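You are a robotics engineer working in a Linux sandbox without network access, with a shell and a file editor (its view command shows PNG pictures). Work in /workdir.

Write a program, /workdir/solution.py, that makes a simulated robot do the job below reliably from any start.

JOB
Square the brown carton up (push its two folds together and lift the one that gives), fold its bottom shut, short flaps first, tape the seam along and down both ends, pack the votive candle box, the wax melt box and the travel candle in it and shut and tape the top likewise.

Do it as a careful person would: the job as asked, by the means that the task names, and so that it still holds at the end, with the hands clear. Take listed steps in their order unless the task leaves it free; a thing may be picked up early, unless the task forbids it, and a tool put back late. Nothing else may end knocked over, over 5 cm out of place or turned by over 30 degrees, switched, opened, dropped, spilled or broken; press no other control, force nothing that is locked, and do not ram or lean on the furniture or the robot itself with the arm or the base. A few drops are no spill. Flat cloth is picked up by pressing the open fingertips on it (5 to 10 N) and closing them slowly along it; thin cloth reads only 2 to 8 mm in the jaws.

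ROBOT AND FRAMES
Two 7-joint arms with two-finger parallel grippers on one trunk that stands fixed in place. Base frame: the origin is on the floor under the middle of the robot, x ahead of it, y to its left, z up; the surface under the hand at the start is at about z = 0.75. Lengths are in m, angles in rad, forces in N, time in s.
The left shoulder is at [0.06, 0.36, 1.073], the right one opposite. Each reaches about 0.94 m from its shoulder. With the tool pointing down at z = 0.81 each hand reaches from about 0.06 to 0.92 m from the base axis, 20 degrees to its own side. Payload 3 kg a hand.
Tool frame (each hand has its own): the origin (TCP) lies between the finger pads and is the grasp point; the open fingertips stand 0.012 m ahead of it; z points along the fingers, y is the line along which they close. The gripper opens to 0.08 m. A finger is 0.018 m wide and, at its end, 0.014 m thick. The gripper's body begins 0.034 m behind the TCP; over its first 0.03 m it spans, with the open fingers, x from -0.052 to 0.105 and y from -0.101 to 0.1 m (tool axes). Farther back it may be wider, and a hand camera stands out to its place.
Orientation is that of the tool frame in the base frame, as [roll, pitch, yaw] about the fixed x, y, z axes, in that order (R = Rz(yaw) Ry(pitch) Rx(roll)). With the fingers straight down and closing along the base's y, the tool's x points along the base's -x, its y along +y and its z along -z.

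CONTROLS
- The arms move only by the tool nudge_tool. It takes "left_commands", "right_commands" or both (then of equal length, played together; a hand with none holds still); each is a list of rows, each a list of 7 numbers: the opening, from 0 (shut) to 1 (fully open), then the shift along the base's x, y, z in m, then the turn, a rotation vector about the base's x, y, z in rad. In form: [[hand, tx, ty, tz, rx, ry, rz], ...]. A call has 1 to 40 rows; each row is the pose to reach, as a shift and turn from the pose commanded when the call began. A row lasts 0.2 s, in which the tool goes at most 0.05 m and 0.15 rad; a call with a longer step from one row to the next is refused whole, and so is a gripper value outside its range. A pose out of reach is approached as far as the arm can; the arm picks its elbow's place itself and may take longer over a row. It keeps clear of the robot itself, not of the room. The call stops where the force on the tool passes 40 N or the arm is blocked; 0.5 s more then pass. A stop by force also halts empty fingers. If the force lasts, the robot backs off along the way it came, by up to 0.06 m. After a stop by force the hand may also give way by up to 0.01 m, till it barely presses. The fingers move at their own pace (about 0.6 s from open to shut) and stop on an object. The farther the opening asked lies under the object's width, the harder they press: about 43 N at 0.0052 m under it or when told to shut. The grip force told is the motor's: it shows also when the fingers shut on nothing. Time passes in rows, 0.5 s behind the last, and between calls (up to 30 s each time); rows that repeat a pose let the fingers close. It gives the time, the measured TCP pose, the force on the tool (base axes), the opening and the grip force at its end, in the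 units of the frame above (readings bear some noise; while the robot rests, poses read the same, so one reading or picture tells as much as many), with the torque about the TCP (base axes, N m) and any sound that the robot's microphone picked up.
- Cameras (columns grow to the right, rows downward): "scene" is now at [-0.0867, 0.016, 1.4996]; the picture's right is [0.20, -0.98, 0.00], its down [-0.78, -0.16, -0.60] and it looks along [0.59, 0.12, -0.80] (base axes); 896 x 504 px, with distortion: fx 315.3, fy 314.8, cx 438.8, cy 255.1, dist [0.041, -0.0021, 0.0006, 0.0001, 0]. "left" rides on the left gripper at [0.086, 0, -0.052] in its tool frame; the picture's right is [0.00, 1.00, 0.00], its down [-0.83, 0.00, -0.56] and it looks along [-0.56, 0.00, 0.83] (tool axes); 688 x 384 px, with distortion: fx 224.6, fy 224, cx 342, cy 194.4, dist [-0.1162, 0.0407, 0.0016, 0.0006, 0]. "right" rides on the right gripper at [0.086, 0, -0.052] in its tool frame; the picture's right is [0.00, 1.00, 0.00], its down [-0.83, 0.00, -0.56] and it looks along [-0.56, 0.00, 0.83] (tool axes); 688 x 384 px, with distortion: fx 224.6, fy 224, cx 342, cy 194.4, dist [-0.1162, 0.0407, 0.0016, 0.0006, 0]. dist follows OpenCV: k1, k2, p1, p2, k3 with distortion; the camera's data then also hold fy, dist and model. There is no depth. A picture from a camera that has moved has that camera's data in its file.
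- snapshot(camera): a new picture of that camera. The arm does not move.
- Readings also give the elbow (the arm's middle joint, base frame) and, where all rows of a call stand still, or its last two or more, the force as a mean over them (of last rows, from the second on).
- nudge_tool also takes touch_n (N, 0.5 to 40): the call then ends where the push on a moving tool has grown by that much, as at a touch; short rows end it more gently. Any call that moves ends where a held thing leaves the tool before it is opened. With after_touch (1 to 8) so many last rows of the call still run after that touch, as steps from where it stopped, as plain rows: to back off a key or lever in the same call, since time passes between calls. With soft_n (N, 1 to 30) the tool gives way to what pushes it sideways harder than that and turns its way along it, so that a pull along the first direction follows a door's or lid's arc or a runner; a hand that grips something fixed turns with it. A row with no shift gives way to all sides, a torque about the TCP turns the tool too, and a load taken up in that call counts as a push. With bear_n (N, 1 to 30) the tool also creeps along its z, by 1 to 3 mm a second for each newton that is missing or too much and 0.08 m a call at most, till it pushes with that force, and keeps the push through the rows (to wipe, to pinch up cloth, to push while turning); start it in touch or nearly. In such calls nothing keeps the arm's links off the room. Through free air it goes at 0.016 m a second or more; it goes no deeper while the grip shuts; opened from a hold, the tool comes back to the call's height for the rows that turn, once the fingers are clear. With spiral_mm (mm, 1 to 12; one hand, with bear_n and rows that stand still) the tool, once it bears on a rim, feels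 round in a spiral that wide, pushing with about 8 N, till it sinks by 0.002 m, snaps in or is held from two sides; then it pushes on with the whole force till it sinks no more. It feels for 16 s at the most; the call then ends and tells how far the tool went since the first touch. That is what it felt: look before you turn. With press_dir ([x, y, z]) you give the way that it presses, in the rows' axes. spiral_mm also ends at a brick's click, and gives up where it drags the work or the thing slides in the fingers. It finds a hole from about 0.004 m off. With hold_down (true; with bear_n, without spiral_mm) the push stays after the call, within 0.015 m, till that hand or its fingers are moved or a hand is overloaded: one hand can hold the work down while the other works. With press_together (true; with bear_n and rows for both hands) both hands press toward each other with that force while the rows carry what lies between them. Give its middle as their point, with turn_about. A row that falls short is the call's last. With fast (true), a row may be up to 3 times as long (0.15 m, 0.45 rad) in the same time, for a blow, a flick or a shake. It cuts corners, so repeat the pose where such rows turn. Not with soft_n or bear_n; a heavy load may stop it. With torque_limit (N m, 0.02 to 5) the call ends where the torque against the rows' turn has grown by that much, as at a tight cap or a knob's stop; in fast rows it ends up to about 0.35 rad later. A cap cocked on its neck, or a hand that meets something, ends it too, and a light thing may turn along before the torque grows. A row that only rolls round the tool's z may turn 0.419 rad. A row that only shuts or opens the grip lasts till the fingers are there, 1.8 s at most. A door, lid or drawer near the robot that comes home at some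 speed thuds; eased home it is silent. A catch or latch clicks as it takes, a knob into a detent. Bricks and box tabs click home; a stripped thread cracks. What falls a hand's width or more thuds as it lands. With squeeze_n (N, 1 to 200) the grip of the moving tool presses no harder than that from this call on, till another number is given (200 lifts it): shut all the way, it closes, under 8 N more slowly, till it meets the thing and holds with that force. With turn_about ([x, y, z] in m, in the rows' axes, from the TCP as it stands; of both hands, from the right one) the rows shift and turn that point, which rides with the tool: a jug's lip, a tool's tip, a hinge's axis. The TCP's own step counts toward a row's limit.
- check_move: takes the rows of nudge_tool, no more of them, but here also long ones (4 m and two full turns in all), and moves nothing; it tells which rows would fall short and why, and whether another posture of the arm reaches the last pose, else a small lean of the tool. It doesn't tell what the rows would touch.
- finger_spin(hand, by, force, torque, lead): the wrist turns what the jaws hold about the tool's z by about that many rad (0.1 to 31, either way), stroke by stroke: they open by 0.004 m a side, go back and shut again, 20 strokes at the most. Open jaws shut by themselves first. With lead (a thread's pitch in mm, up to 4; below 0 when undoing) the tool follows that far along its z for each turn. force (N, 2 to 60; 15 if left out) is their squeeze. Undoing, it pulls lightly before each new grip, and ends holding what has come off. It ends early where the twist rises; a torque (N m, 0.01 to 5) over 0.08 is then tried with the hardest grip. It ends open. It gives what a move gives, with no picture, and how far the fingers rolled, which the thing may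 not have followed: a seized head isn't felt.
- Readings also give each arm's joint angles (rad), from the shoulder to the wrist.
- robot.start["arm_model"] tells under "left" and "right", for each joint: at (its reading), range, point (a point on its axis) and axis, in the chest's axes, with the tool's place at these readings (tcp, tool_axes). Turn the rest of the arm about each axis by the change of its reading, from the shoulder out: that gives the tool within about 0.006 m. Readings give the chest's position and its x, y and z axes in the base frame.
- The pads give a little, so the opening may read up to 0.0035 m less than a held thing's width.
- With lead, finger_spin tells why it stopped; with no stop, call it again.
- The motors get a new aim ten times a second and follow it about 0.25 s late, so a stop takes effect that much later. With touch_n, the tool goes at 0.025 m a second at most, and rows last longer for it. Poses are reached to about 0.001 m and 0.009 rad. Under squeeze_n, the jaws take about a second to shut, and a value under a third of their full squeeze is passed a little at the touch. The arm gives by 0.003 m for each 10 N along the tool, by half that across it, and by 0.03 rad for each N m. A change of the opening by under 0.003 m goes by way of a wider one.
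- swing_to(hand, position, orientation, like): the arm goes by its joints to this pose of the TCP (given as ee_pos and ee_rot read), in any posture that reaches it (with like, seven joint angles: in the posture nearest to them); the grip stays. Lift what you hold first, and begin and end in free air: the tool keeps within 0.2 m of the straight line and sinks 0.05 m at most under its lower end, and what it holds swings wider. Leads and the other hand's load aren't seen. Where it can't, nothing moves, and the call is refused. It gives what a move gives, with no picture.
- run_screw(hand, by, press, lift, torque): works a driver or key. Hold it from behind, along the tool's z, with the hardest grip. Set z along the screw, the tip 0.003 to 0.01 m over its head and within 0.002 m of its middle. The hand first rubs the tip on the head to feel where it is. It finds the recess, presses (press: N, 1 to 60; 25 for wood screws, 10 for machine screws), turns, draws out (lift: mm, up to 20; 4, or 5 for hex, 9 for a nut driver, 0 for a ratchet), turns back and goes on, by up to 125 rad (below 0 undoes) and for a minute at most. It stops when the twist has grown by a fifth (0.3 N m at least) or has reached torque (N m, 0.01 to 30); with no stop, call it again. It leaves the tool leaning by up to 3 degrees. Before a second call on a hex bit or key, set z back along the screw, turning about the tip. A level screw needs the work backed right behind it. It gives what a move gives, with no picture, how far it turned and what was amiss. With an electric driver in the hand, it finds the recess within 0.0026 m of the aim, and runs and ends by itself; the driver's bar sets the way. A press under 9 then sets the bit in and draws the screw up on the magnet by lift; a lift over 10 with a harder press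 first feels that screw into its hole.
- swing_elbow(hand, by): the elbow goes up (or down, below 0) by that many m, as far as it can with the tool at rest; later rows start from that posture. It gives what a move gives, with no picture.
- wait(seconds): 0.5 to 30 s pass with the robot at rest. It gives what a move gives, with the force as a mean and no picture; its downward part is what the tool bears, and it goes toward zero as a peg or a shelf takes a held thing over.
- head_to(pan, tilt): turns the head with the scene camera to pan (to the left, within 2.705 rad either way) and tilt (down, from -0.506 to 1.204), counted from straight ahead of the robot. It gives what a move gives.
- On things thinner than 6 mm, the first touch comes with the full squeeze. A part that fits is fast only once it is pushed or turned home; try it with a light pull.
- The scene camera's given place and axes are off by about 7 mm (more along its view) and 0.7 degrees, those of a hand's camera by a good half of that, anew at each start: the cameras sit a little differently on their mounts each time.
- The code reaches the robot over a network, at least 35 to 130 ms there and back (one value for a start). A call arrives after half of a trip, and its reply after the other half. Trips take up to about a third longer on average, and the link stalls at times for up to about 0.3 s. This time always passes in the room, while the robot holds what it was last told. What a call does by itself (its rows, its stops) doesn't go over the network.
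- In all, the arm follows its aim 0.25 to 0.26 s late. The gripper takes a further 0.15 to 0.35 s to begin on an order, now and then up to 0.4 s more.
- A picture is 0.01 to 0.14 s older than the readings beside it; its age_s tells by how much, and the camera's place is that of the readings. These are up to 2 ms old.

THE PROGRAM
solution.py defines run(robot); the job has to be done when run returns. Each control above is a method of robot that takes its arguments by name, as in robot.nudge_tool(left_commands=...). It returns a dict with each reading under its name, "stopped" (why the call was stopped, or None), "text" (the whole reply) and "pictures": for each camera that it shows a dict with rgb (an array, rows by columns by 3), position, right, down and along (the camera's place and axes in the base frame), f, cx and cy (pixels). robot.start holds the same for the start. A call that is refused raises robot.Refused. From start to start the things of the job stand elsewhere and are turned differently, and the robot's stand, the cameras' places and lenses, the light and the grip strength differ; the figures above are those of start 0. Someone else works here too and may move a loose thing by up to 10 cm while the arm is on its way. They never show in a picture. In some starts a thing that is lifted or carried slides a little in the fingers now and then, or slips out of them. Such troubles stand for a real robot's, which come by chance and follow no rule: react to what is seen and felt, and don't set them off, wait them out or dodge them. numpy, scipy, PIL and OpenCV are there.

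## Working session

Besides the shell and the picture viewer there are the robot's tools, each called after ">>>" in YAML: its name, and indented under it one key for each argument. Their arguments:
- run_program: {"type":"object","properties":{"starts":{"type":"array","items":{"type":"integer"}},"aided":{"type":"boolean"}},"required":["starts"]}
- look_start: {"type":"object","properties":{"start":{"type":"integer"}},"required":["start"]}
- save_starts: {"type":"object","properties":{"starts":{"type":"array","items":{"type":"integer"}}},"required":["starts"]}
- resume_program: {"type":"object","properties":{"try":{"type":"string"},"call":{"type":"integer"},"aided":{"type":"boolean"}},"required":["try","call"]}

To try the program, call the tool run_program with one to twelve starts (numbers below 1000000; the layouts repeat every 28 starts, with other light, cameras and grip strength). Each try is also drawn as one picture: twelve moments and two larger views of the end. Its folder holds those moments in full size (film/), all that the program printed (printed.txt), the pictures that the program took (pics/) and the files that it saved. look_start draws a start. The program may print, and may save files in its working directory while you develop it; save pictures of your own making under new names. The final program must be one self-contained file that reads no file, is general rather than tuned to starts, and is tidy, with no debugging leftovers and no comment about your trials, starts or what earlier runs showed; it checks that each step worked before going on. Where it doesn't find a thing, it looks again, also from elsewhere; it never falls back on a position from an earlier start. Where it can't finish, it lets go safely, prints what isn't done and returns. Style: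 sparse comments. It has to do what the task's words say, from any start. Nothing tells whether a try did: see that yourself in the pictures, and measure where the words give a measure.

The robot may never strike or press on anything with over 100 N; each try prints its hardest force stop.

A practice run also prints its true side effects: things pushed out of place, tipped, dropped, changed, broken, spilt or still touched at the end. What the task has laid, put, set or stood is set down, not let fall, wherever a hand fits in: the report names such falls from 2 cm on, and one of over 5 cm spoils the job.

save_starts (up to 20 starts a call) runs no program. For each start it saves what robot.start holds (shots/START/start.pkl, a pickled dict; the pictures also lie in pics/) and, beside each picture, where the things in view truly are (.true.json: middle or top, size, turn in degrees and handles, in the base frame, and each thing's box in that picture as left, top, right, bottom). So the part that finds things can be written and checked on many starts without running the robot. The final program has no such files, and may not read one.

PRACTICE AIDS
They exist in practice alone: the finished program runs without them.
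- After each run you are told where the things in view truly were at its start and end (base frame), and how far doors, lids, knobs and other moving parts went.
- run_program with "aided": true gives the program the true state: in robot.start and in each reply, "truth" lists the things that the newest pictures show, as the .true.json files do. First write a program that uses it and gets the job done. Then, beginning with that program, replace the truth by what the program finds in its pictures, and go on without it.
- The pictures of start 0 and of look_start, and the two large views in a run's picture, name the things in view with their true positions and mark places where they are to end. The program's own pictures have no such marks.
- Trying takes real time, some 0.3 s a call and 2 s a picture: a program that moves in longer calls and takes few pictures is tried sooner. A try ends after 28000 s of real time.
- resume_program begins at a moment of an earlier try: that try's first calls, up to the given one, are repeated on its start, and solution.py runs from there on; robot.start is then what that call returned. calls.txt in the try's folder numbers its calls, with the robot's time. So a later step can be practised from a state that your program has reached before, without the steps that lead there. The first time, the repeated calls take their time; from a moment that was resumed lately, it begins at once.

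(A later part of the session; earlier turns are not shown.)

>>> resume_program:
  try: "057_start9"
  call: 109

```text
start 9: the program ran to its end; ended at 330 s after 69 calls; force stops 0; side effects: pa carton back bottom is still touched; pa carton front bottom is still touched; pa gun is still touched; picture: runs/063_start9/film.png
truly, at the start (base frame, m): brown carton middle [0.44, 0.16, 0.752], turned -90.0 degrees; votive candle box middle [0.43, 0.395, 0.77], turned 58.0 degrees; brown carton inside top [0.398, 0.16, 0.823], turned -90.0 degrees; wax melt box middle [0.338, 0.453, 0.764], turned 93.0 degrees; travel candle middle [0.626, 0.402, 0.77], turned 110.0 degrees; brown carton back wall middle [0.44, 0.02, 0.761], turned to 178.0 degrees (shut 90.0, open 0.0); brown carton back top flap middle [0.524, 0.02, 0.761], turned to 0.0 degrees (shut 90.0, open 0.0); brown carton front top flap middle [0.524, 0.16, 0.752], turned to 0.0 degrees (shut 90.0, open 0.0); brown carton left wall middle [0.44, 0.19, 0.758], turned to 2.0 degrees (shut 90.0, open 0.0); brown carton left top flap middle [0.52, 0.19, 0.758], turned to 0.0 degrees (shut 90.0, open 0.0); brown carton back bottom flap middle [0.356, 0.02, 0.761], turned to 0.0 degrees (shut 90.0, open 0.0); brown carton front bottom flap middle [0.356, 0.16, 0.752], turned to 0.0 degrees (shut 90.0, open 0.0); brown carton left bottom flap middle [0.36, 0.19, 0.758], turned to 0.0 degrees (shut 90.0, open 0.0); carton leaflet middle [0.769, 0.09, 0.883], turned -90.0 degrees; red tape gun middle [0.459, -0.213, 0.779], turned 5.0 degrees
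truly, at the end (base frame, m): brown carton middle [0.477, 0.03, 0.869], turned 1.0 degrees; votive candle box middle [0.43, 0.395, 0.77], turned 58.0 degrees; brown carton inside top [0.476, 0.101, 0.911], turned 1.0 degrees; wax melt box middle [0.338, 0.453, 0.764], turned 93.0 degrees; travel candle middle [0.626, 0.402, 0.77], turned 110.0 degrees; brown carton left bottom flap middle [0.413, 0.099, 0.913], turned to 90.0 degrees (shut 90.0, open 0.0); red tape gun middle [0.637, 0.095, 1.034], turned -34.0 degrees; brown carton left wall middle [0.377, 0.1, 0.869], turned to 87.2 degrees (shut 90.0, open 0.0); brown carton front bottom flap middle [0.476, 0.065, 0.917], turned to 90.3 degrees (shut 90.0, open 0.0); brown carton back bottom flap middle [0.482, 0.138, 0.917], turned to 90.3 degrees (shut 90.0, open 0.0); brown carton back wall middle [0.481, 0.173, 0.869], turned to 92.8 degrees (shut 90.0, open 0.0); brown carton right bottom flap middle [0.545, 0.104, 0.913], turned to 90.0 degrees (shut 90.0, open 0.0); brown carton front top flap middle [0.477, 0.03, 0.785], turned to 1.3 degrees (shut 90.0, open 0.0); brown carton back top flap middle [0.481, 0.173, 0.785], turned to 0.3 degrees (shut 90.0, open 0.0); brown carton right top flap middle [0.581, 0.103, 0.789], turned to 0.0 degrees (shut 90.0, open 0.0); carton leaflet middle [0.769, 0.09, 0.883], turned -90.0 degrees
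truly, parts that move: brown carton back wall turns from 90 (shut) to 0 (open) degrees: 178 at the start, 92.7 to 178 on the way, 92.8 at the end; brown carton back top flap turns from 90 (shut) to 0 (open) degrees: 0 at the start, 0 to 2 on the way, 0.3 at the end; brown carton front top flap turns from 90 (shut) to 0 (open) degrees: 0 at the start, -0.2 to 1.7 on the way, 1.3 at the end; brown carton left wall turns from 90 (shut) to 0 (open) degrees: 2 at the start, 2 to 87.3 on the way, 87.2 at the end; brown carton left top flap turns from 90 (shut) to 0 (open) degrees: 0 at the start, 0 to 0 on the way, 0 at the end; brown carton back bottom flap turns from 90 (shut) to 0 (open) degrees: 0 at the start, -1.4 to 90.3 on the way, 90.3 at the end; brown carton front bottom flap turns from 90 (shut) to 0 (open) degrees: 0 at the start, -0.8 to 90.4 on the way, 90.3 at the end; brown carton left bottom flap turns from 90 (shut) to 0 (open) degrees: 0 at the start, 0 to 91.4 on the way, 90 at the end
UNDONE shutting and taping the bottom, packing the votive candle box, packing the wax melt box, packing the travel candle, shutting and taping the top, putting the tape gun back
```

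```bash
cd /workdir && tail -n +11 runs/063_start9/log.txt | sed 's/B= sq87//' | cut -c1-130
```

```text
272 SEE tape (0.4328, -0.2321, 5.3) err  [tape n224 a0.97 f0.95]
  held [ 3.6 -0.5 -3.4] [1.3 0.5] 68 0.92
285 gun 0.0221 19.5 L -2,1,15 R 0,0,-4  
  held [ 4.3 -1.2 -2.4] [-0.8  0.4] 64 0.72
  held [ 1.2 -1.7 -3.6] [-0.1 -0.2] 71 0.88
tap 0.004 0.008 T3.4 w0.1 r0 
   0.014 T3.0 w0.2 r0 
   0.028 T2.5 w0.2 r0 
   0.04 T2.6 w0.2 r0 
tap 0.012 0.009 T3.5 w0.2 r0 
   0.014 T2.9 w0.3 r0 
   0.028 T2.6 w0.3 r0 
   0.04 T3.2 w0.3 r0 
tap 0.028 0.011 T3.2 w0.1 r0 
   0.014 T2.7 w0.2 r0 
   0.028 T2.7 w0.2 r0 
   0.04 T2.5 w0.2 r0 
deep 0.012 T3.7 w0.7 r0 
deep 0.018 T3.8 w0.9 r0 
deep 0.024 T4.0 w1.9 r0 
deep 0.03 T4.3 w2.7 r0 
   0.014 T4.0 w2.7 r0 
   0.028 T4.1 w2.7 r1 
   0.04 T4.0 w2.7 r2 
== 10end call 178 t 330
```

```bash
cd /workdir && ls && wc -l src/*.py && cat src/i_roll.py && cat rs.sh mk.sh exp/e.py
```

```text
__pycache__
cache.py
col.py
crop.py
dims.py
dry.py
dryall.sh
ed.py
exp
kin.py
last.sh
lay.py
lib0.py
lib1.py
mk.sh
off.py
ovl.py
pics
pp.py
rs.sh
run.tmp
runs
sheet.py
shots
sim.py
solution.py
src
src_050
start0
stubs.py
t1.py
t2.py
t3.py
t4.py
t5.py
t6.py
t7.py
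t8.py
t9.py
tv.py
unfold.py
v
vis.py
   170 src/a_geom.py
   119 src/b_arm.py
   252 src/c_rig.py
   204 src/d_view.py
   162 src/e_things.py
   301 src/f_moves.py
   180 src/g_site.py
   201 src/h_eyes.py
    86 src/i_roll.py
   487 src/j_job.py
   179 src/z_dev.py
  2341 total


class Rolling:
    """Guides the gun's roller over the carton by feel. A weak grip is pried open by little more than the tape needs to take."""

    FACES = {'far': (vec(-1, 0), 4.6, 0.0011), 'top': (vec(0, -1), 7.0, 0.0003), 'near': (vec(1, 0), 4.6, 0.0007)}  # way, force, give

    def __init__(self, rig, moves, far, near):
        rig.wait()
        self.rig, self.moves, self.far, self.near, self.shift, self.point = rig, moves, far, near, vec(0, 0), None
        self.rest, self.width, rig.heard = (rig.force('right'), rig.torque('right')), rig.width('right'), ''
        self.end, self.top = moves.END, moves.top + ROLLER

    def go(self, *points, step=0.004):
        self.point = points[-1]
        self.rig.go({'right': [self.moves.pose(*self.shift + (x, z), pitch) for x, z, pitch in points]}, step)
        self.note()  # DEV

    def note(self):  # DEV
        if FINE[0]: state(self.rig, f'   {np.round(np.multiply(self.point, (1000, 1000, 1)))} {(self.shift * 1000).round(1)} T{self.felt("far"):.1f} w{(self.rig.width("right") - self.width) * 1000:.1f} r{self.rig.heard.count("rip")}')  # DEV

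    def felt(self, face):
        """The force on the roller; with the gun upright, the torque tells it best."""
        rig, f = self.rig, self.moves.f
        if face == 'far':
            return (self.rest[1] - rig.torque('right')) @ f.y / 0.165
        return ((self.rest[0] - rig.force('right')) @ f.R)[::2] @ self.FACES[face][0]

    def adjust(self, face):
        """Shifts the path by the force that is missing; tells if there is enough."""
        (way, force, give), pried = self.FACES[face], self.rig.width('right') - self.width
        missing = min(force - self.felt(face), (0.0009 - pried) / 0.0002 + 9 * (pried < 0.0003))
        self.shift += way * np.clip(missing * give, -0.002, 0.003)
        return missing < 0.12 * force

    def press(self, face):
        start = self.shift.copy()
        while not self.adjust(face):
            if np.abs(self.shift - start).max() > 0.03:
                raise Failed(f'the roller did not meet the {face} side')
            self.go(self.point)

    def roll(self, face, *points):
        for point in points:
            self.go(point)
            self.adjust(face)

    def up_far_end(self):
        low, end, pitch = self.moves.low, self.end, self.far
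        for _ in range(3):
            self.shift[:] = 0.012, 0
            self.go((end, self.top - 0.02, pitch), (end, low, pitch), step=0.015)
            self.press('far')
            wall = self.shift[0] + 0.0015 * self.felt('far')
            self.roll('far', *[(end, low + rise, pitch) for rise in (0.004, 0.012, 0.022, 0.032, 0.04)])
            if 'rip' in self.rig.heard:
                break
        else:
            raise Failed('the tape did not take')
        for z in np.arange(low + 0.046, self.top + 0.012, 0.004):
            self.go((end, z, pitch))
            if self.felt('far') < 1.5:
                break
        inside = end + self.shift[0] - wall
        self.shift[:] = wall, z + 0.004 - self.top
        self.go((inside - 0.002, self.top, pitch), (end - 0.019, self.top, (pitch + self.moves.TOP) / 2))
        self.press('top')

    def along(self, *xs):
        self.roll('top', *[(x, self.top, np.interp(x, [ROLLER - self.end, -0.05, 0.02], [self.near + 4, 65, self.moves.TOP])) for x in xs])

    def down_near_end(self):
        low, end, pitch = self.moves.low, self.end, self.near
        self.go(*[(ROLLER - end - 0.015 * np.sin(a), self.top - ROLLER * (1 - np.cos(a)), pitch + 4 * np.cos(a)) for a in np.linspace(0, np.pi / 2, 5)])
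        self.shift += (-0.0025, 0.002)
        self.go((-end, self.top - 0.022, pitch))
        self.press('near')
        self.roll('near', *[(-end, z, pitch) for z in np.linspace(self.top - 0.022, low, 5)[1:]])

    def cut(self):
        for pitch in range(48, 80, 4):
            self.go(self.moves.cutting(pitch), step=0.005)
            if 'snap' in self.rig.heard:
                self.go((self.point[0] - 0.018, self.moves.low, pitch), step=0.005)
                return self.go((-self.end - 0.02, self.top + 0.04, pitch), step=0.02)
        raise Failed('the tape was not cut')
#!/bin/bash
# rs.sh TRY STEP [STOP-BEFORE[,..]|-] [extra.py]: builds solution.py that goes on from a checkpoint
cd /workdir; python3 - "$@" <<'P'
import sys,base64,zlib,pickle
t,step=sys.argv[1:3]; last=sys.argv[3].split(',') if len(sys.argv)>3 and sys.argv[3]!='-' else []
d=open(f'runs/{t}/ck_{step}.pkl','rb').read()
print('call',pickle.loads(d)[0])
extra=open(sys.argv[4]).read() if len(sys.argv)>4 else "def go(job): job.work()\n"
open('exp/resume.py','w').write(f"import base64, zlib\nresumed = True\nLAST[:] = {last!r}\nCK = zlib.decompress(base64.b64decode({base64.b64encode(zlib.compress(d))!r}))\n{extra}\ndef run(robot):\n    job = restore(CK, robot); guarded(job, lambda: go(job))\n")
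P
./mk.sh exp/resume.py
#!/bin/bash
# mk.sh exp.py : builds solution.py from the sources and an experiment
cd /workdir; cat src/[a-y]_*.py src/z_dev.py "$@" > solution.py; python3 -m py_compile solution.py
_tape = Job.tape
def tape(self, *a):
    FINE[0] = 40
    try: _tape(self, *a)
    finally: FINE[0] = 0
Job.tape = tape
_trace = trace
def trace(*a):
    n, FINE[0] = FINE[0], 0
    try: _trace(*a)
    finally: FINE[0] = n
def go(job):
    LAST[:] = ['seal', 'review']
    try: job.work()
    except Enough: pass
    job.review(); inspect(job)
```

```bash
cd /workdir && cat src/j_job.py
```

```text
class Job:
    def __init__(self, robot):
        self.rig = Rig(robot)
        self.eyes = Eyes(self.rig)
        self.planner = self.site = self.turning = self.needed = self.gun_home = None
        self.creased, self.cut, self.taped, self.packed = set(), set(), set(), set()
        self.outcomes, self.failures = [], Counter()

    def work(self):
        for _ in range(120):
            step = self.next_step()
            if not step:
                return
            checkpoint(self, step.__name__)  # DEV
            try:
                step()
            except Exception as trouble:
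                print(f'Trouble in {step.__name__}: {trouble}')
                note_end(self)  # DEV
                self.failures[step.__name__] += 1
                self.let_go()
                if self.failures[step.__name__] > 4:
                    return
                if isinstance(trouble, Unreachable):
                    self.needed = None
                if self.eyes.sight and step != self.review:
                    self.outcomes.append(self.eyes.sight)

    def next_step(self):
        """What is to be done next, going by what was last seen."""
        if not self.planner:
            return self.survey
        if self.rig.load['right']:
            return self.lay_gun
        if self.outcomes:
            return self.review
        if self.gun_home:
            return self.take_gun
        if 'upright' in self.taped:
            return None
        if self.needed is None:
            return self.plan
        stance, f, (*longs, _, _) = self.eyes.sight
        if stance == 'flat':
            return self.square
        if min(longs) > -28 and self.planner.hindering(self.needed):
            return self.clear
        if stance not in RIM or stance in self.taped:
            return self.tip
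        if np.abs(longs).max() < 18 and f.facing(self.site.yaw).off(self.site, 0.2) > 0.03 + 0.02 * self.failures['carry']:
            return self.carry
        if stance == 'upright' and len(self.packed) < len(GOODS):
            return self.pack if max(longs) < -28 else self.spread_longs
        if min(longs) < -22:
            return self.raise_longs
        return self.seal if stance in self.creased else self.crease_shorts

    def undone(self):
        parts = {'squaring the carton up': self.eyes.sight and self.eyes.sight.stance != 'flat',
                 'shutting and taping the bottom': 'inverted' in self.taped,
                 **{f'packing the {name}': name in self.packed for name in GOODS},
                 'shutting and taping the top': 'upright' in self.taped, 'putting the tape gun back': not self.gun_home}
        return [part for part, done in parts.items() if not done]

    def let_go(self):
        """Frees the hands after a mishap and draws them up; the gun is kept until it can be laid down."""
        rig, table, paths = self.rig, self.eyes.table, {}
        rig.wait()
        for side in SIDES:
            if rig.load[side] and not rig.holds(side):
                rig.load[side] = ()
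                self.eyes.lose('tape gun', side)
            if not rig.load[side] and rig.grip[side] < 0.05 and rig.width(side) > 0.0015:
                rig.set_grip(side, min(1.0, rig.width(side) / 0.08 + 0.25))
            p, R = rig.aimed[side]
            back = p + (0.015 * EZ if rig.load[side] else -0.02 * R[:, 2])
            out = back + 0.02 * EZ + (from_window(table, back) if table else 0)
            paths[side] = [(back, R), (out, R), (vec(*out[:2], max(out[2], TABLE + 0.3 + 0.12 * bool(rig.load[side]))), R)]
        if rig.move(paths, step=0.02):
            for side in SIDES:
                rig.move({side: paths[side][2:]}, step=0.02)

    def survey(self):
        self.eyes.survey()
        self.planner = Planner(self.rig, self.eyes.table)

    def plan(self):
        planner = self.planner
        self.site, closing = planner.work_site()
        self.turning, turning = planner.turning_site(self.site, planner.hindering(closing))
        self.needed = np.vstack([closing, turning, swept(gun_ways(self.eyes.at['tape gun']))])
        print('site', self.site, 'turning', self.turning)  # DEV

    def review(self):
        """Sees what has become of the carton, and finds what has slipped out of a hand."""
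        eyes = self.eyes
        eyes.see_carton(self.outcomes, self.failures['review'])
        stance, f, flaps = eyes.sight
        if stance in self.cut and min(flaps[:2]) > 75:
            self.taped.add(stance)
        for name in eyes.models:
            if name not in self.rig.room and name not in self.packed:
                eyes.locate(name)
                if name in GOODS and stance == 'upright' and (np.abs(f.local(eyes.at[name].o)[:2]) < (HALF_LONG, HALF_WIDE)).all():
                    self.packed.add(name)
                    del self.rig.room[name]
        if self.gun_home and eyes.at['tape gun'].off(self.gun_home) < 0.025:
            self.gun_home = None
        self.outcomes, self.cut = [], set()

    def clear(self, more=()):
        """Puts goods that are in the way aside."""
        needed = np.vstack([self.needed, *more])
        for _ in range(6):
            names = self.planner.hindering(needed)
            if not names:
                return
            self.park(names[0], needed)
        raise Failed('the goods could not be put out of the way')

    def lay_flat(self):
        """Clears the way and slides the flat carton to where it can be squared."""
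        eyes, planner, goal = self.eyes, self.planner, None
        for _ in range(7):
            if goal is None:
                goal, balls = planner.squaring_site(eyes.carton, self.turning, planner.hindering(self.needed))
                print('flat', eyes.carton, 'to', goal)  # DEV
                self.clear([balls])
                eyes.see_carton([eyes.sight])
            flat = eyes.carton
            off = flat.off(goal, FOLD)
            if off < 0.03 and min(self.rig.choose(Squaring(flat).ways(side))[0] for side in SIDES) > 0.05:
                return
            route = planner.drag_route(flat, goal) if off > 0.004 else None
            if route is None or planner.hindering(carried(LYING, route[len(route) // 3:])):
                goal = None
            else:
                self.drag(strokes_of(route)[0])
        raise Failed('the flat carton could not be laid ready')

    def drag(self, stroke):
        rig = self.rig
        ways = self.planner.drag_hands(stroke, ('carton',))[1]
        rig.enter_both(ways[:1], ways[1:])
        self.eyes.check_carton(*SIDES)
        rig.go({way.side: [raised(way.poses[1], 0.02), raised(way.poses[1], 0.004)] for way in ways}, step=0.02)
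        gone = rig.bear(dict.fromkeys(SIDES, -EZ), 4, 0.016)
        rig.go({way.side: [raised(pose, 0.004 - gone[way.side]) for pose in way.poses[2:-1]] for way in ways}, step=0.012)
        state(rig, 'dragged')  # DEV
        rig.go({way.side: [raised(way.poses[-2], 0.01), way.poses[-1]] for way in ways}, step=0.03)
        self.eyes.see_carton([Sight('flat', stroke[-1])])

    def square(self):
        self.lay_flat()
        rig, f = self.rig, self.eyes.carton
        moves = Squaring(f)
        lean = rig.enter_both(*map(moves.ways, SIDES))[0].style
        self.eyes.check_carton(*SIDES)
        rig.go({side: [raised(moves.beside(side, 0.008), 0.025)] for side in SIDES}, step=0.03)
        rig.go({side: [moves.beside(side, 0.008), moves.beside(side, 0.0)] for side in SIDES}, step=0.005)
        rig.bear({side: -OUT[side] * f.y for side in SIDES}, 21, 0.025)
        left, right = (rig.pose(side) for side in SIDES)
        moves.gives = f.local(right[0] + right[1] @ vec(0, -0.04, TIP))[1]
        moves.long = f.local(left[0])[1] - 0.009 - moves.gives - 0.14
        moves.pushed = {side: OUT[side] * (rig.pose(side)[0] - rig.aimed[side][0]) @ f.y for side in SIDES}
        state(rig, f'pushed {moves.gives:.4f} {moves.long:.4f}')  # DEV
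        if abs(moves.long - 0.2) > 0.008:
            raise Failed('the hands did not meet the two folds')
        self.outcomes = [Sight('tube', f.moved(0, 0.005))]
        for first, last in ((2, 25), (25, 60), (60, 85)):
            rig.go({side: [moves.opening(side, a, lean) for a in arc(first, last, 3)[1:]] for side in SIDES}, step=0.008)
            state(rig, f'opened {last}')  # DEV
        rig.bear({'right': -EZ}, 19, 0.012)
        state(rig, 'borne')  # DEV
        rig.go({'left': [rig.shifted('left', f.y * 0.02 + EZ * 0.01), rig.shifted('left', f.y * 0.07 + EZ * 0.14)]}, step=0.03)

        def round_from(pose, first, angle, by=0.0):
            return pose[0] + 0.14 * f.R @ vec(0, np.cos(first * DEG) - np.cos(angle * DEG), np.sin(angle * DEG) - np.sin(first * DEG)) + by, pose[1]

        # The folds are pushed well past square, since they spring back.
        rig.go({'right': [round_from(rig.aimed['right'], 81.5, a) for a in arc(84, 134, 3)]}, step=0.01)
        rig.wait(2)
        state(rig, 'creased')  # DEV
        easing = [round_from(rig.pose('right'), 135, a, np.interp(a, [100, 135], [0.007, 0]) * EZ - np.interp(a, [100, 120], [0.005, 0]) * f.y)
                  for a in arc(132, 82, 3)]
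        rig.go({'right': easing + [(easing[-1][0] - f.y * 0.03 + EZ * 0.03, easing[-1][1])]}, step=0.01)

    def tip(self):
        rig, (stance, f, _), end = self.rig, self.eyes.sight, self.turning
        moves = Tipping(stance, f, end)
        style = {way.side: way.style for way in rig.enter_both(*map(moves.ways, SIDES))}
        self.eyes.check_carton(*SIDES)

        def poses(*at):
            return {side: [moves.pose(side, style[side], *where) for where in at] for side in SIDES}

        rig.go(poses((0, 0.014, 0.02), (0, 0.012), (0, 0.003)), step=0.02)
        gap = 0.003
        for _ in range(8):
            push = np.mean([OUT[side] * rig.force(side) @ f.y for side in SIDES])
            if push > 6.5:
                break
            gap -= min(0.003, (9 - push) * GIVE)
            rig.go(poses((0, gap)), step=0.003)
        else:
            raise Failed('the hands did not meet the carton')
        state(rig, f'clasped {gap:.4f} {list(style.values())}')  # DEV
        self.outcomes = [Sight(TIPPED[stance], end.moved(yaw=np.pi / 2 * (stance == 'tube'))), self.eyes.sight._replace(frame=end)]
        rig.go({side: moves.carry(side, style[side], gap) for side in SIDES}, step=0.015, angle=0.08)
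        rig.go(poses((1, gap)), step=0.003)
        state(rig, 'set down')  # DEV
        rig.go(poses((1, gap + 0.003), (1, 0.012)), step=0.005)
        rig.go(poses((1, 0.03, 0.09)))

    def carry(self):
        rig, sight = self.rig, self.eyes.sight
        way = rig.enter(pinch_ways(sight.frame, self.site, RIM[sight.stance]))
        side = way.side
        self.eyes.check_carton(side)
        rig.go({side: way.poses[1:2]}, step=0.02)
        rig.set_grip(side, 0)
        state(rig, f'pinched {side} {rig.width(side):.4f}')  # DEV
        if rig.width(side) < 0.001:
            raise Failed('the fingers missed the flap')
        self.outcomes = [sight._replace(frame=self.site)]
        rig.go({side: way.poses[2:-2]}, step=0.012, angle=0.08)
        rig.go({side: way.poses[-2:-1]}, step=0.004)
        rig.set_grip(side, 0.5)
        rig.go({side: [raised(rig.aimed[side], 0.055)]})

    def folding(self):
        stance, f, flaps = self.eyes.sight
        return Folding(f, RIM[stance], flaps)

    def crease_shorts(self):
        """Folds both short flaps in, past level, since they spring back."""
        rig, sight, folding = self.rig, self.eyes.sight, self.folding()
        side, crease = rig.enter(folding.short_ways()).side, 106 if sight.stance == 'inverted' else 103
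        self.eyes.check_carton(side)
        self.outcomes = [sight._replace(flaps=(*sight.flaps[:2], 50, 50))]
        for end in (1, -1):
            def at(angle, force=None):
                return folding.short(side, end, angle, force)
            rig.go({side: [raised(at(0, 0), 0.02), at(0, -9)]}, step=0.03)
            rig.go({side: [at(0)]}, step=0.002)
            state(rig, 'on short')  # DEV
            rig.go({side: [at(a) for a in arc(0, crease)]}, step=0.01)
            state(rig, 'short')  # DEV
            rig.go({side: [at(a, 0) for a in arc(crease, 60, 12)] + [raised(at(60, 0), 0.055)]})
        self.creased.add(sight.stance)

    def shut_longs(self, folding):
        """Folds the long flaps over the short ones; ends with the left fingertips across the seam."""
        rig, f, start = self.rig, folding.f, folding.start['right']
        if start < 25:
            lean = rig.enter(folding.hold_ways()).style
            self.eyes.check_carton('left')
            rig.go({'left': [folding.hold(lean, 0.052)]}, step=0.02)
            rig.go({'left': [folding.hold(lean)]}, step=0.004)
            state(rig, 'held')  # DEV
        rig.enter(folding.right_ways(), beside=start < 25)
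        rig.go({'right': [folding.right(start, -9)]}, step=0.01)
        rig.go({'right': [folding.right(a) for a in arc(start, max(45, start))]}, step=0.005)
        state(rig, 'right 45')  # DEV
        if start < 25:
            rig.go({'left': [folding.hold(lean, 0.02)]}, step=0.01)
            rig.go({'left': [(folding.hold(lean, 0.095)[0] + f.y * 0.005, leaning(f.y, max(10, lean) * DEG))]}, step=0.02)
        rig.go({'right': [folding.right(a) for a in arc(max(45, start), 90)]}, step=0.01)
        rig.go({'right': [folding.right(a, 0) for a in arc(90, 45, 12)] + [folding.right_face(45, 0.008)]}, step=0.01)
        rig.go({'right': [folding.right_face(a, -0.002) for a in arc(50, 90)] + [folding.right_face(90, -0.004)]}, step=0.01)
        state(rig, 'right shut')  # DEV
        style, start = rig.enter(folding.left_ways(), beside=True).style, folding.start['left']
        rig.go({'left': [folding.left(style, start, -9)]}, step=0.01)
        rig.go({'left': [folding.left(style, a) for a in arc(start, max(62, start))]}, step=0.005)
        state(rig, 'left 62')  # DEV
        if rig.force('left')[2] < 1.2 and start < 40:
            raise Failed('the left flap slipped off the fingertips')
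        rig.go({'left': [folding.left(style, a) for a in arc(max(62, start), 90)] + [(*folding.left(style, 90), 0.22)] * 3}, step=0.005)
        rig.go({'left': [folding.left(style, 90, 20)], 'right': [folding.right_face(90, 0.004)]}, step=0.002)
        rig.go({'right': [folding.right_face(90, 0.02), raised(rig.shifted('right', -f.y * 0.1), 0.12)]})
        state(rig, 'seam held')  # DEV
        if rig.force('left')[2] < 5:
            raise Failed('the left hand is not on the seam')

    def seal(self):
        sight, folding = self.eyes.sight, self.folding()
        self.outcomes = [sight._replace(flaps=(left, right, 50, 50)) for left, right in ((45, 45), (sight.flaps[0], 45))]
        self.shut_longs(folding)
        self.outcomes.insert(0, sight._replace(flaps=(90, 90, 90, 90)))
        self.eyes.see_shut(self.outcomes)
        folding = self.folding()
        self.rig.room['carton'] = [Block(folding.f, both(0.13), both(0.095), (0, folding.rim + 0.02))]
        self.tape(folding, self.bring_gun(folding))
        self.cut.add(sight.stance)

    def bring_gun(self, folding):
        """Brings the gun behind the carton, allowing for how it has slid in the hand; if that is too far, it is gripped anew."""
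        rig, eyes = self.rig, self.eyes
        for _ in range(4):
            moves = Taping(folding.f, folding.rim)
            gripped = self.take_gun(moves.ways())
            for _ in range(3):
                way = rig.enter(moves.ways(), beside=True)
                if not rig.holds('right'):
                    raise Failed('the tape gun slipped out')
                seen = eyes.gun_in_hand()
                if seen is None or abs(seen[1] - gripped[1]) > 0.17:
                    break
                if abs((seen - gripped - moves.held) @ (1, 0.165)) < 0.004:
                    return Rolling(rig, moves, *way.style)
                moves = Taping(folding.f, folding.rim, seen - gripped)
            self.lay_gun(True)
        raise Failed('the tape gun keeps sliding in the hand')

    def take_gun(self, onward=()):
        """Grips the handle right at the roll, where the head's weight turns it least; tells how it lies in the hand."""
        rig, eyes, ignore = self.rig, self.eyes, ('tape gun', 'carton')
        for _ in range(6):
            ways = gun_ways(eyes.at['tape gun'], onward)
            rig.enter(ways if rig.choose(ways, ignore)[0] > 0.15 else gun_ways(eyes.at['tape gun']), ignore, bool(onward))
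            if eyes.locate('tape gun', eyes.look('right', 'scene'), ('right',)) > 0.012:
                continue
            f = eyes.at['tape gun']
            self.gun_home, behind = self.gun_home or f, gun_grip(f.moved(-0.006))
            rig.go({'right': [raised(behind, 0.035)]}, step=0.03)
            if not rig.move({'right': [raised(behind, 0.002)]}, step=0.01, touch_n=5):
                rig.go({'right': [gun_grip(f.moved(0.001))]}, step=0.004)
                rig.set_grip('right', 0)
                gripped = eyes.gun_in_hand()
                if abs(rig.width('right') - 0.022) < 0.004:
                    rig.move({'right': gun_lift(f.moved(0.001))}, 0.008, 0.05)
                    rig.wait()
                    state(rig, f'gun {rig.width("right"):.4f} {rig.now["right_grip_force"]}')  # DEV
                    if rig.holds('right'):
                        rig.load['right'] = (GUN_BALLS,)
                        del rig.room['tape gun']
                        return np.zeros(2) if gripped is None else gripped
                rig.set_grip('right', 0.7)
            rig.go({'right': [rig.shifted('right', EZ * 0.05), raised(behind, 0.2)]})
            eyes.locate('tape gun', eyes.look('right', 'scene'), ('right',))
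        raise Failed('the tape gun could not be gripped')

    def lay_gun(self, beside=False):
        rig, eyes = self.rig, self.eyes
        homes = [self.gun_home.moved(x, y) for x, y in ((0, 0), (0, 0.018), (0, -0.018), (-0.018, 0))]
        home = rig.enter([Way('right', [gun_lift(home)[-1], raised(gun_grip(home), 0.03)], 0.0, home, [GUN_BALLS]) for home in homes], (), beside).style
        rig.go({'right': [raised(gun_grip(home, tilt), 0.005) for tilt in arc(33, 0)]}, 0.008, 0.06)
        if not rig.holds('right'):
            raise Failed('the tape gun slipped out')
        rig.bear({'right': -EZ}, 1.5, 0.02)
        rig.set_grip('right', 0.7)
        rig.load['right'] = ()
        eyes.note('tape gun', home)
        rig.go({'right': [raised(gun_grip(home.moved(-0.005)), 0.002), raised(gun_grip(home), 0.13)]}, step=0.03)
        eyes.locate('tape gun', eyes.look('right', 'scene'), ('right',) if beside else SIDES)
        if eyes.at['tape gun'].off(self.gun_home) < 0.03:
            self.gun_home = None
        elif not beside:
            raise Failed('the tape gun is not back in its place')

    def tape(self, folding, rolling):
        """The left hand holds the seam ahead of the roller, and then the carton beside the tape."""
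        rig, f = self.rig, folding.f
        rolling.up_far_end()
        state(rig, f'top {rolling.shift} rips {rig.heard.count("rip")} {rolling.far} {rolling.near}')  # DEV
        rolling.along(0.085, 0.065, 0.042, 0.02)
        rig.go({'left': [rig.shifted('left', EZ * 0.03)]}, step=0.006)
        rig.go({'left': [rig.shifted('left', f.R @ vec(-0.02, 0.1, 0.02))]})
        rig.enter(folding.pin_ways(), beside=True)
        rig.go({'left': [folding.pin(0.004)]}, step=0.012)
        rig.bear({'left': -EZ}, 10, 0.016)
        rolling.along(-0.005, -0.03, -0.05, -0.07, -0.085, -0.1)
        rolling.down_near_end()
        state(rig, f'near wall {rolling.shift} rips {rig.heard.count("rip")}')  # DEV
        rolling.cut()
        state(rig, f'cut {rolling.point[2]}')  # DEV
        rig.go({'left': [folding.pin(0.05)]}, step=0.02)

    def spread_longs(self):
        rig, sight, folding = self.rig, self.eyes.sight, self.folding()
        rig.enter_both(*map(folding.spread_ways, SIDES))
        self.eyes.check_carton(*SIDES)
        self.outcomes = [sight._replace(flaps=(-47, -47, 0, 0))]
        rig.go({side: [folding.wing(side, 0, -1, 0.01)] for side in SIDES}, step=0.015)
        rig.go({side: [folding.wing(side, a, -1) for a in arc(0, -95)] for side in SIDES}, step=0.01)
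        rig.go({side: [folding.wing(side, a, -1) for a in arc(-95, -40, 12)] + [raised(folding.wing(side, -30, -1), 0.08)] for side in SIDES}, step=0.015)

    def raise_longs(self):
        rig, sight, folding = self.rig, self.eyes.sight, self.folding()
        rig.enter_both(*map(folding.raise_ways, SIDES))
        self.eyes.check_carton(*SIDES)
        self.outcomes = [sight._replace(flaps=(-8, -8, 0, 0))]
        rig.go({side: [folding.wing(side, -55, 1, 0.02)] for side in SIDES}, step=0.02)
        rig.go({side: [folding.wing(side, a, 1) for a in arc(-55, 16)] for side in SIDES}, step=0.008)
        rig.go({side: [folding.wing(side, -5, 1, 0.02), raised(folding.wing(side, -5, 1, 0.025), 0.06)] for side in SIDES}, step=0.015)

    def pick(self, goods, ways_from):
        """Grips one of the goods after a last look at it."""
        rig, eyes, name = self.rig, self.eyes, goods.name
        for _ in range(5):
            way = rig.enter(ways_from(eyes.at[name]), (name, 'carton'))
            side = way.side
            if eyes.locate(name, eyes.look(side, 'scene')) > 0.012:
                continue
            path = goods.visit(eyes.at[name], way.style, 0.1)
            rig.go({side: path[:3]}, step=0.025)
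            if not rig.move({side: path[3:]}, step=0.01, touch_n=4):
                rig.set_grip(side, 0)
                state(rig, f'picked {name} {rig.width(side):.4f} {way.side} {np.round(way.style, 1)}')  # DEV
                if 0.02 < rig.width(side) < goods.wide + 0.008:
                    return way
                rig.set_grip(side, way.opening)
            rig.go({side: path[2::-1]}, step=0.025)
            eyes.locate(name, eyes.look(side, 'scene'))
        raise Failed(f'the {name} could not be gripped')

    def move_goods(self, goods, height, ways_from, put):
        """Picks one of the goods, lifts it to a height and has it put down; if that fails, it goes back to its place."""
        rig, way = self.rig, self.pick(goods, ways_from)
        side, start = way.side, self.eyes.at[goods.name]
        del rig.room[goods.name]
        try:
            rig.go({side: [raised(rig.aimed[side], 0.02)]}, step=0.01)
            rig.go({side: goods.visit(start, way.style, height)[2::-1]}, step=0.03)
            put(way)
        except Failed:
            self.eyes.lose(goods.name, side)
            if rig.holds(side):
                p, R = rig.aimed[side]
                rig.go({side: [(p + from_window(goods.table, p) + EZ * max(0, TABLE + height + 0.03 - p[2]), R)]})
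                self.set_down(goods, way, start, height)
            raise

    def set_down(self, goods, way, place, height):
        rig, side, path = self.rig, way.side, goods.setting(place, way.style, height)
        rig.go({side: path[:3] + [raised(path[3], 0.012)]}, step=0.03)
        rig.move({side: [raised(path[3], -0.002)]}, step=0.004, touch_n=5)
        rig.set_grip(side, way.opening)
        self.eyes.note(goods.name, place)
        rig.go({side: goods.setting(place, way.style, 0.1)[2::-1]}, step=0.025)
        self.eyes.locate(goods.name, self.eyes.look(side, 'scene'))

    def park(self, name, needed):
        goods, height = Carrying(name, self.eyes.table), 0.08 if self.eyes.sight.stance == 'flat' else 0.21
        end = self.planner.parking(name, self.eyes.at[name], self.site, needed, height)
        print('park', name, self.eyes.at[name], end)  # DEV
        self.move_goods(goods, height, lambda f: goods.moving_ways(f, end, height), lambda way: self.set_down(goods, way, end, height))

    def pack(self):
        rig, eyes, name = self.rig, self.eyes, next(name for name in GOODS if name not in self.packed)
        goods, carton = Carrying(name, eyes.table), eyes.carton
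        over, put = goods.packing(carton)

        def lower(way):
            side = way.side
            rig.go({side: [over]}, step=0.03)
            eyes.check_carton()
            rig.go({side: [raised(put, 0.04)]}, step=0.025)
            rig.go({side: [raised(put, 0.012)]}, step=0.007)
            for _ in range(4):
                above = rig.aimed[side][0][2] - put[0][2]
                if above > 0.0005 and rig.force(side)[2] < 20:
                    rig.go({side: [rig.shifted(side, -EZ * min(above, 0.004))]})
            state(rig, f'lowered {rig.pose(side)[0][2] - put[0][2]:.4f} {rig.width(side):.4f}')  # DEV
            rig.set_grip(side, (goods.wide + 0.012) / 0.08)
            rig.go({side: [over]}, step=0.025)
            inside = grid(carton, both(0.085), both(0.055), 0.005) + EZ * 0.05
            share = (eyes.view(side).shows(GOODS[name][0], inside) > 0).mean()
            print(f'  packed share {share:.2f}')  # DEV
            if share < 0.025:
                raise Failed(f'the {name} is not in the carton')
            self.packed.add(name)

        if rig.choose(goods.packing_ways(eyes.at[name], carton), (name, 'carton'))[0] < 0.2:
            self.park(name, carried(STANDING, [carton]))
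        self.move_goods(goods, 0.2, lambda f: goods.packing_ways(f, carton), lower)
        if len(self.packed) == len(GOODS):
            self.outcomes = [eyes.sight]


def run(robot):
    job = Job(robot)
    job.work()
    if job.undone():
        print('Not done:', ', '.join(job.undone()))
```

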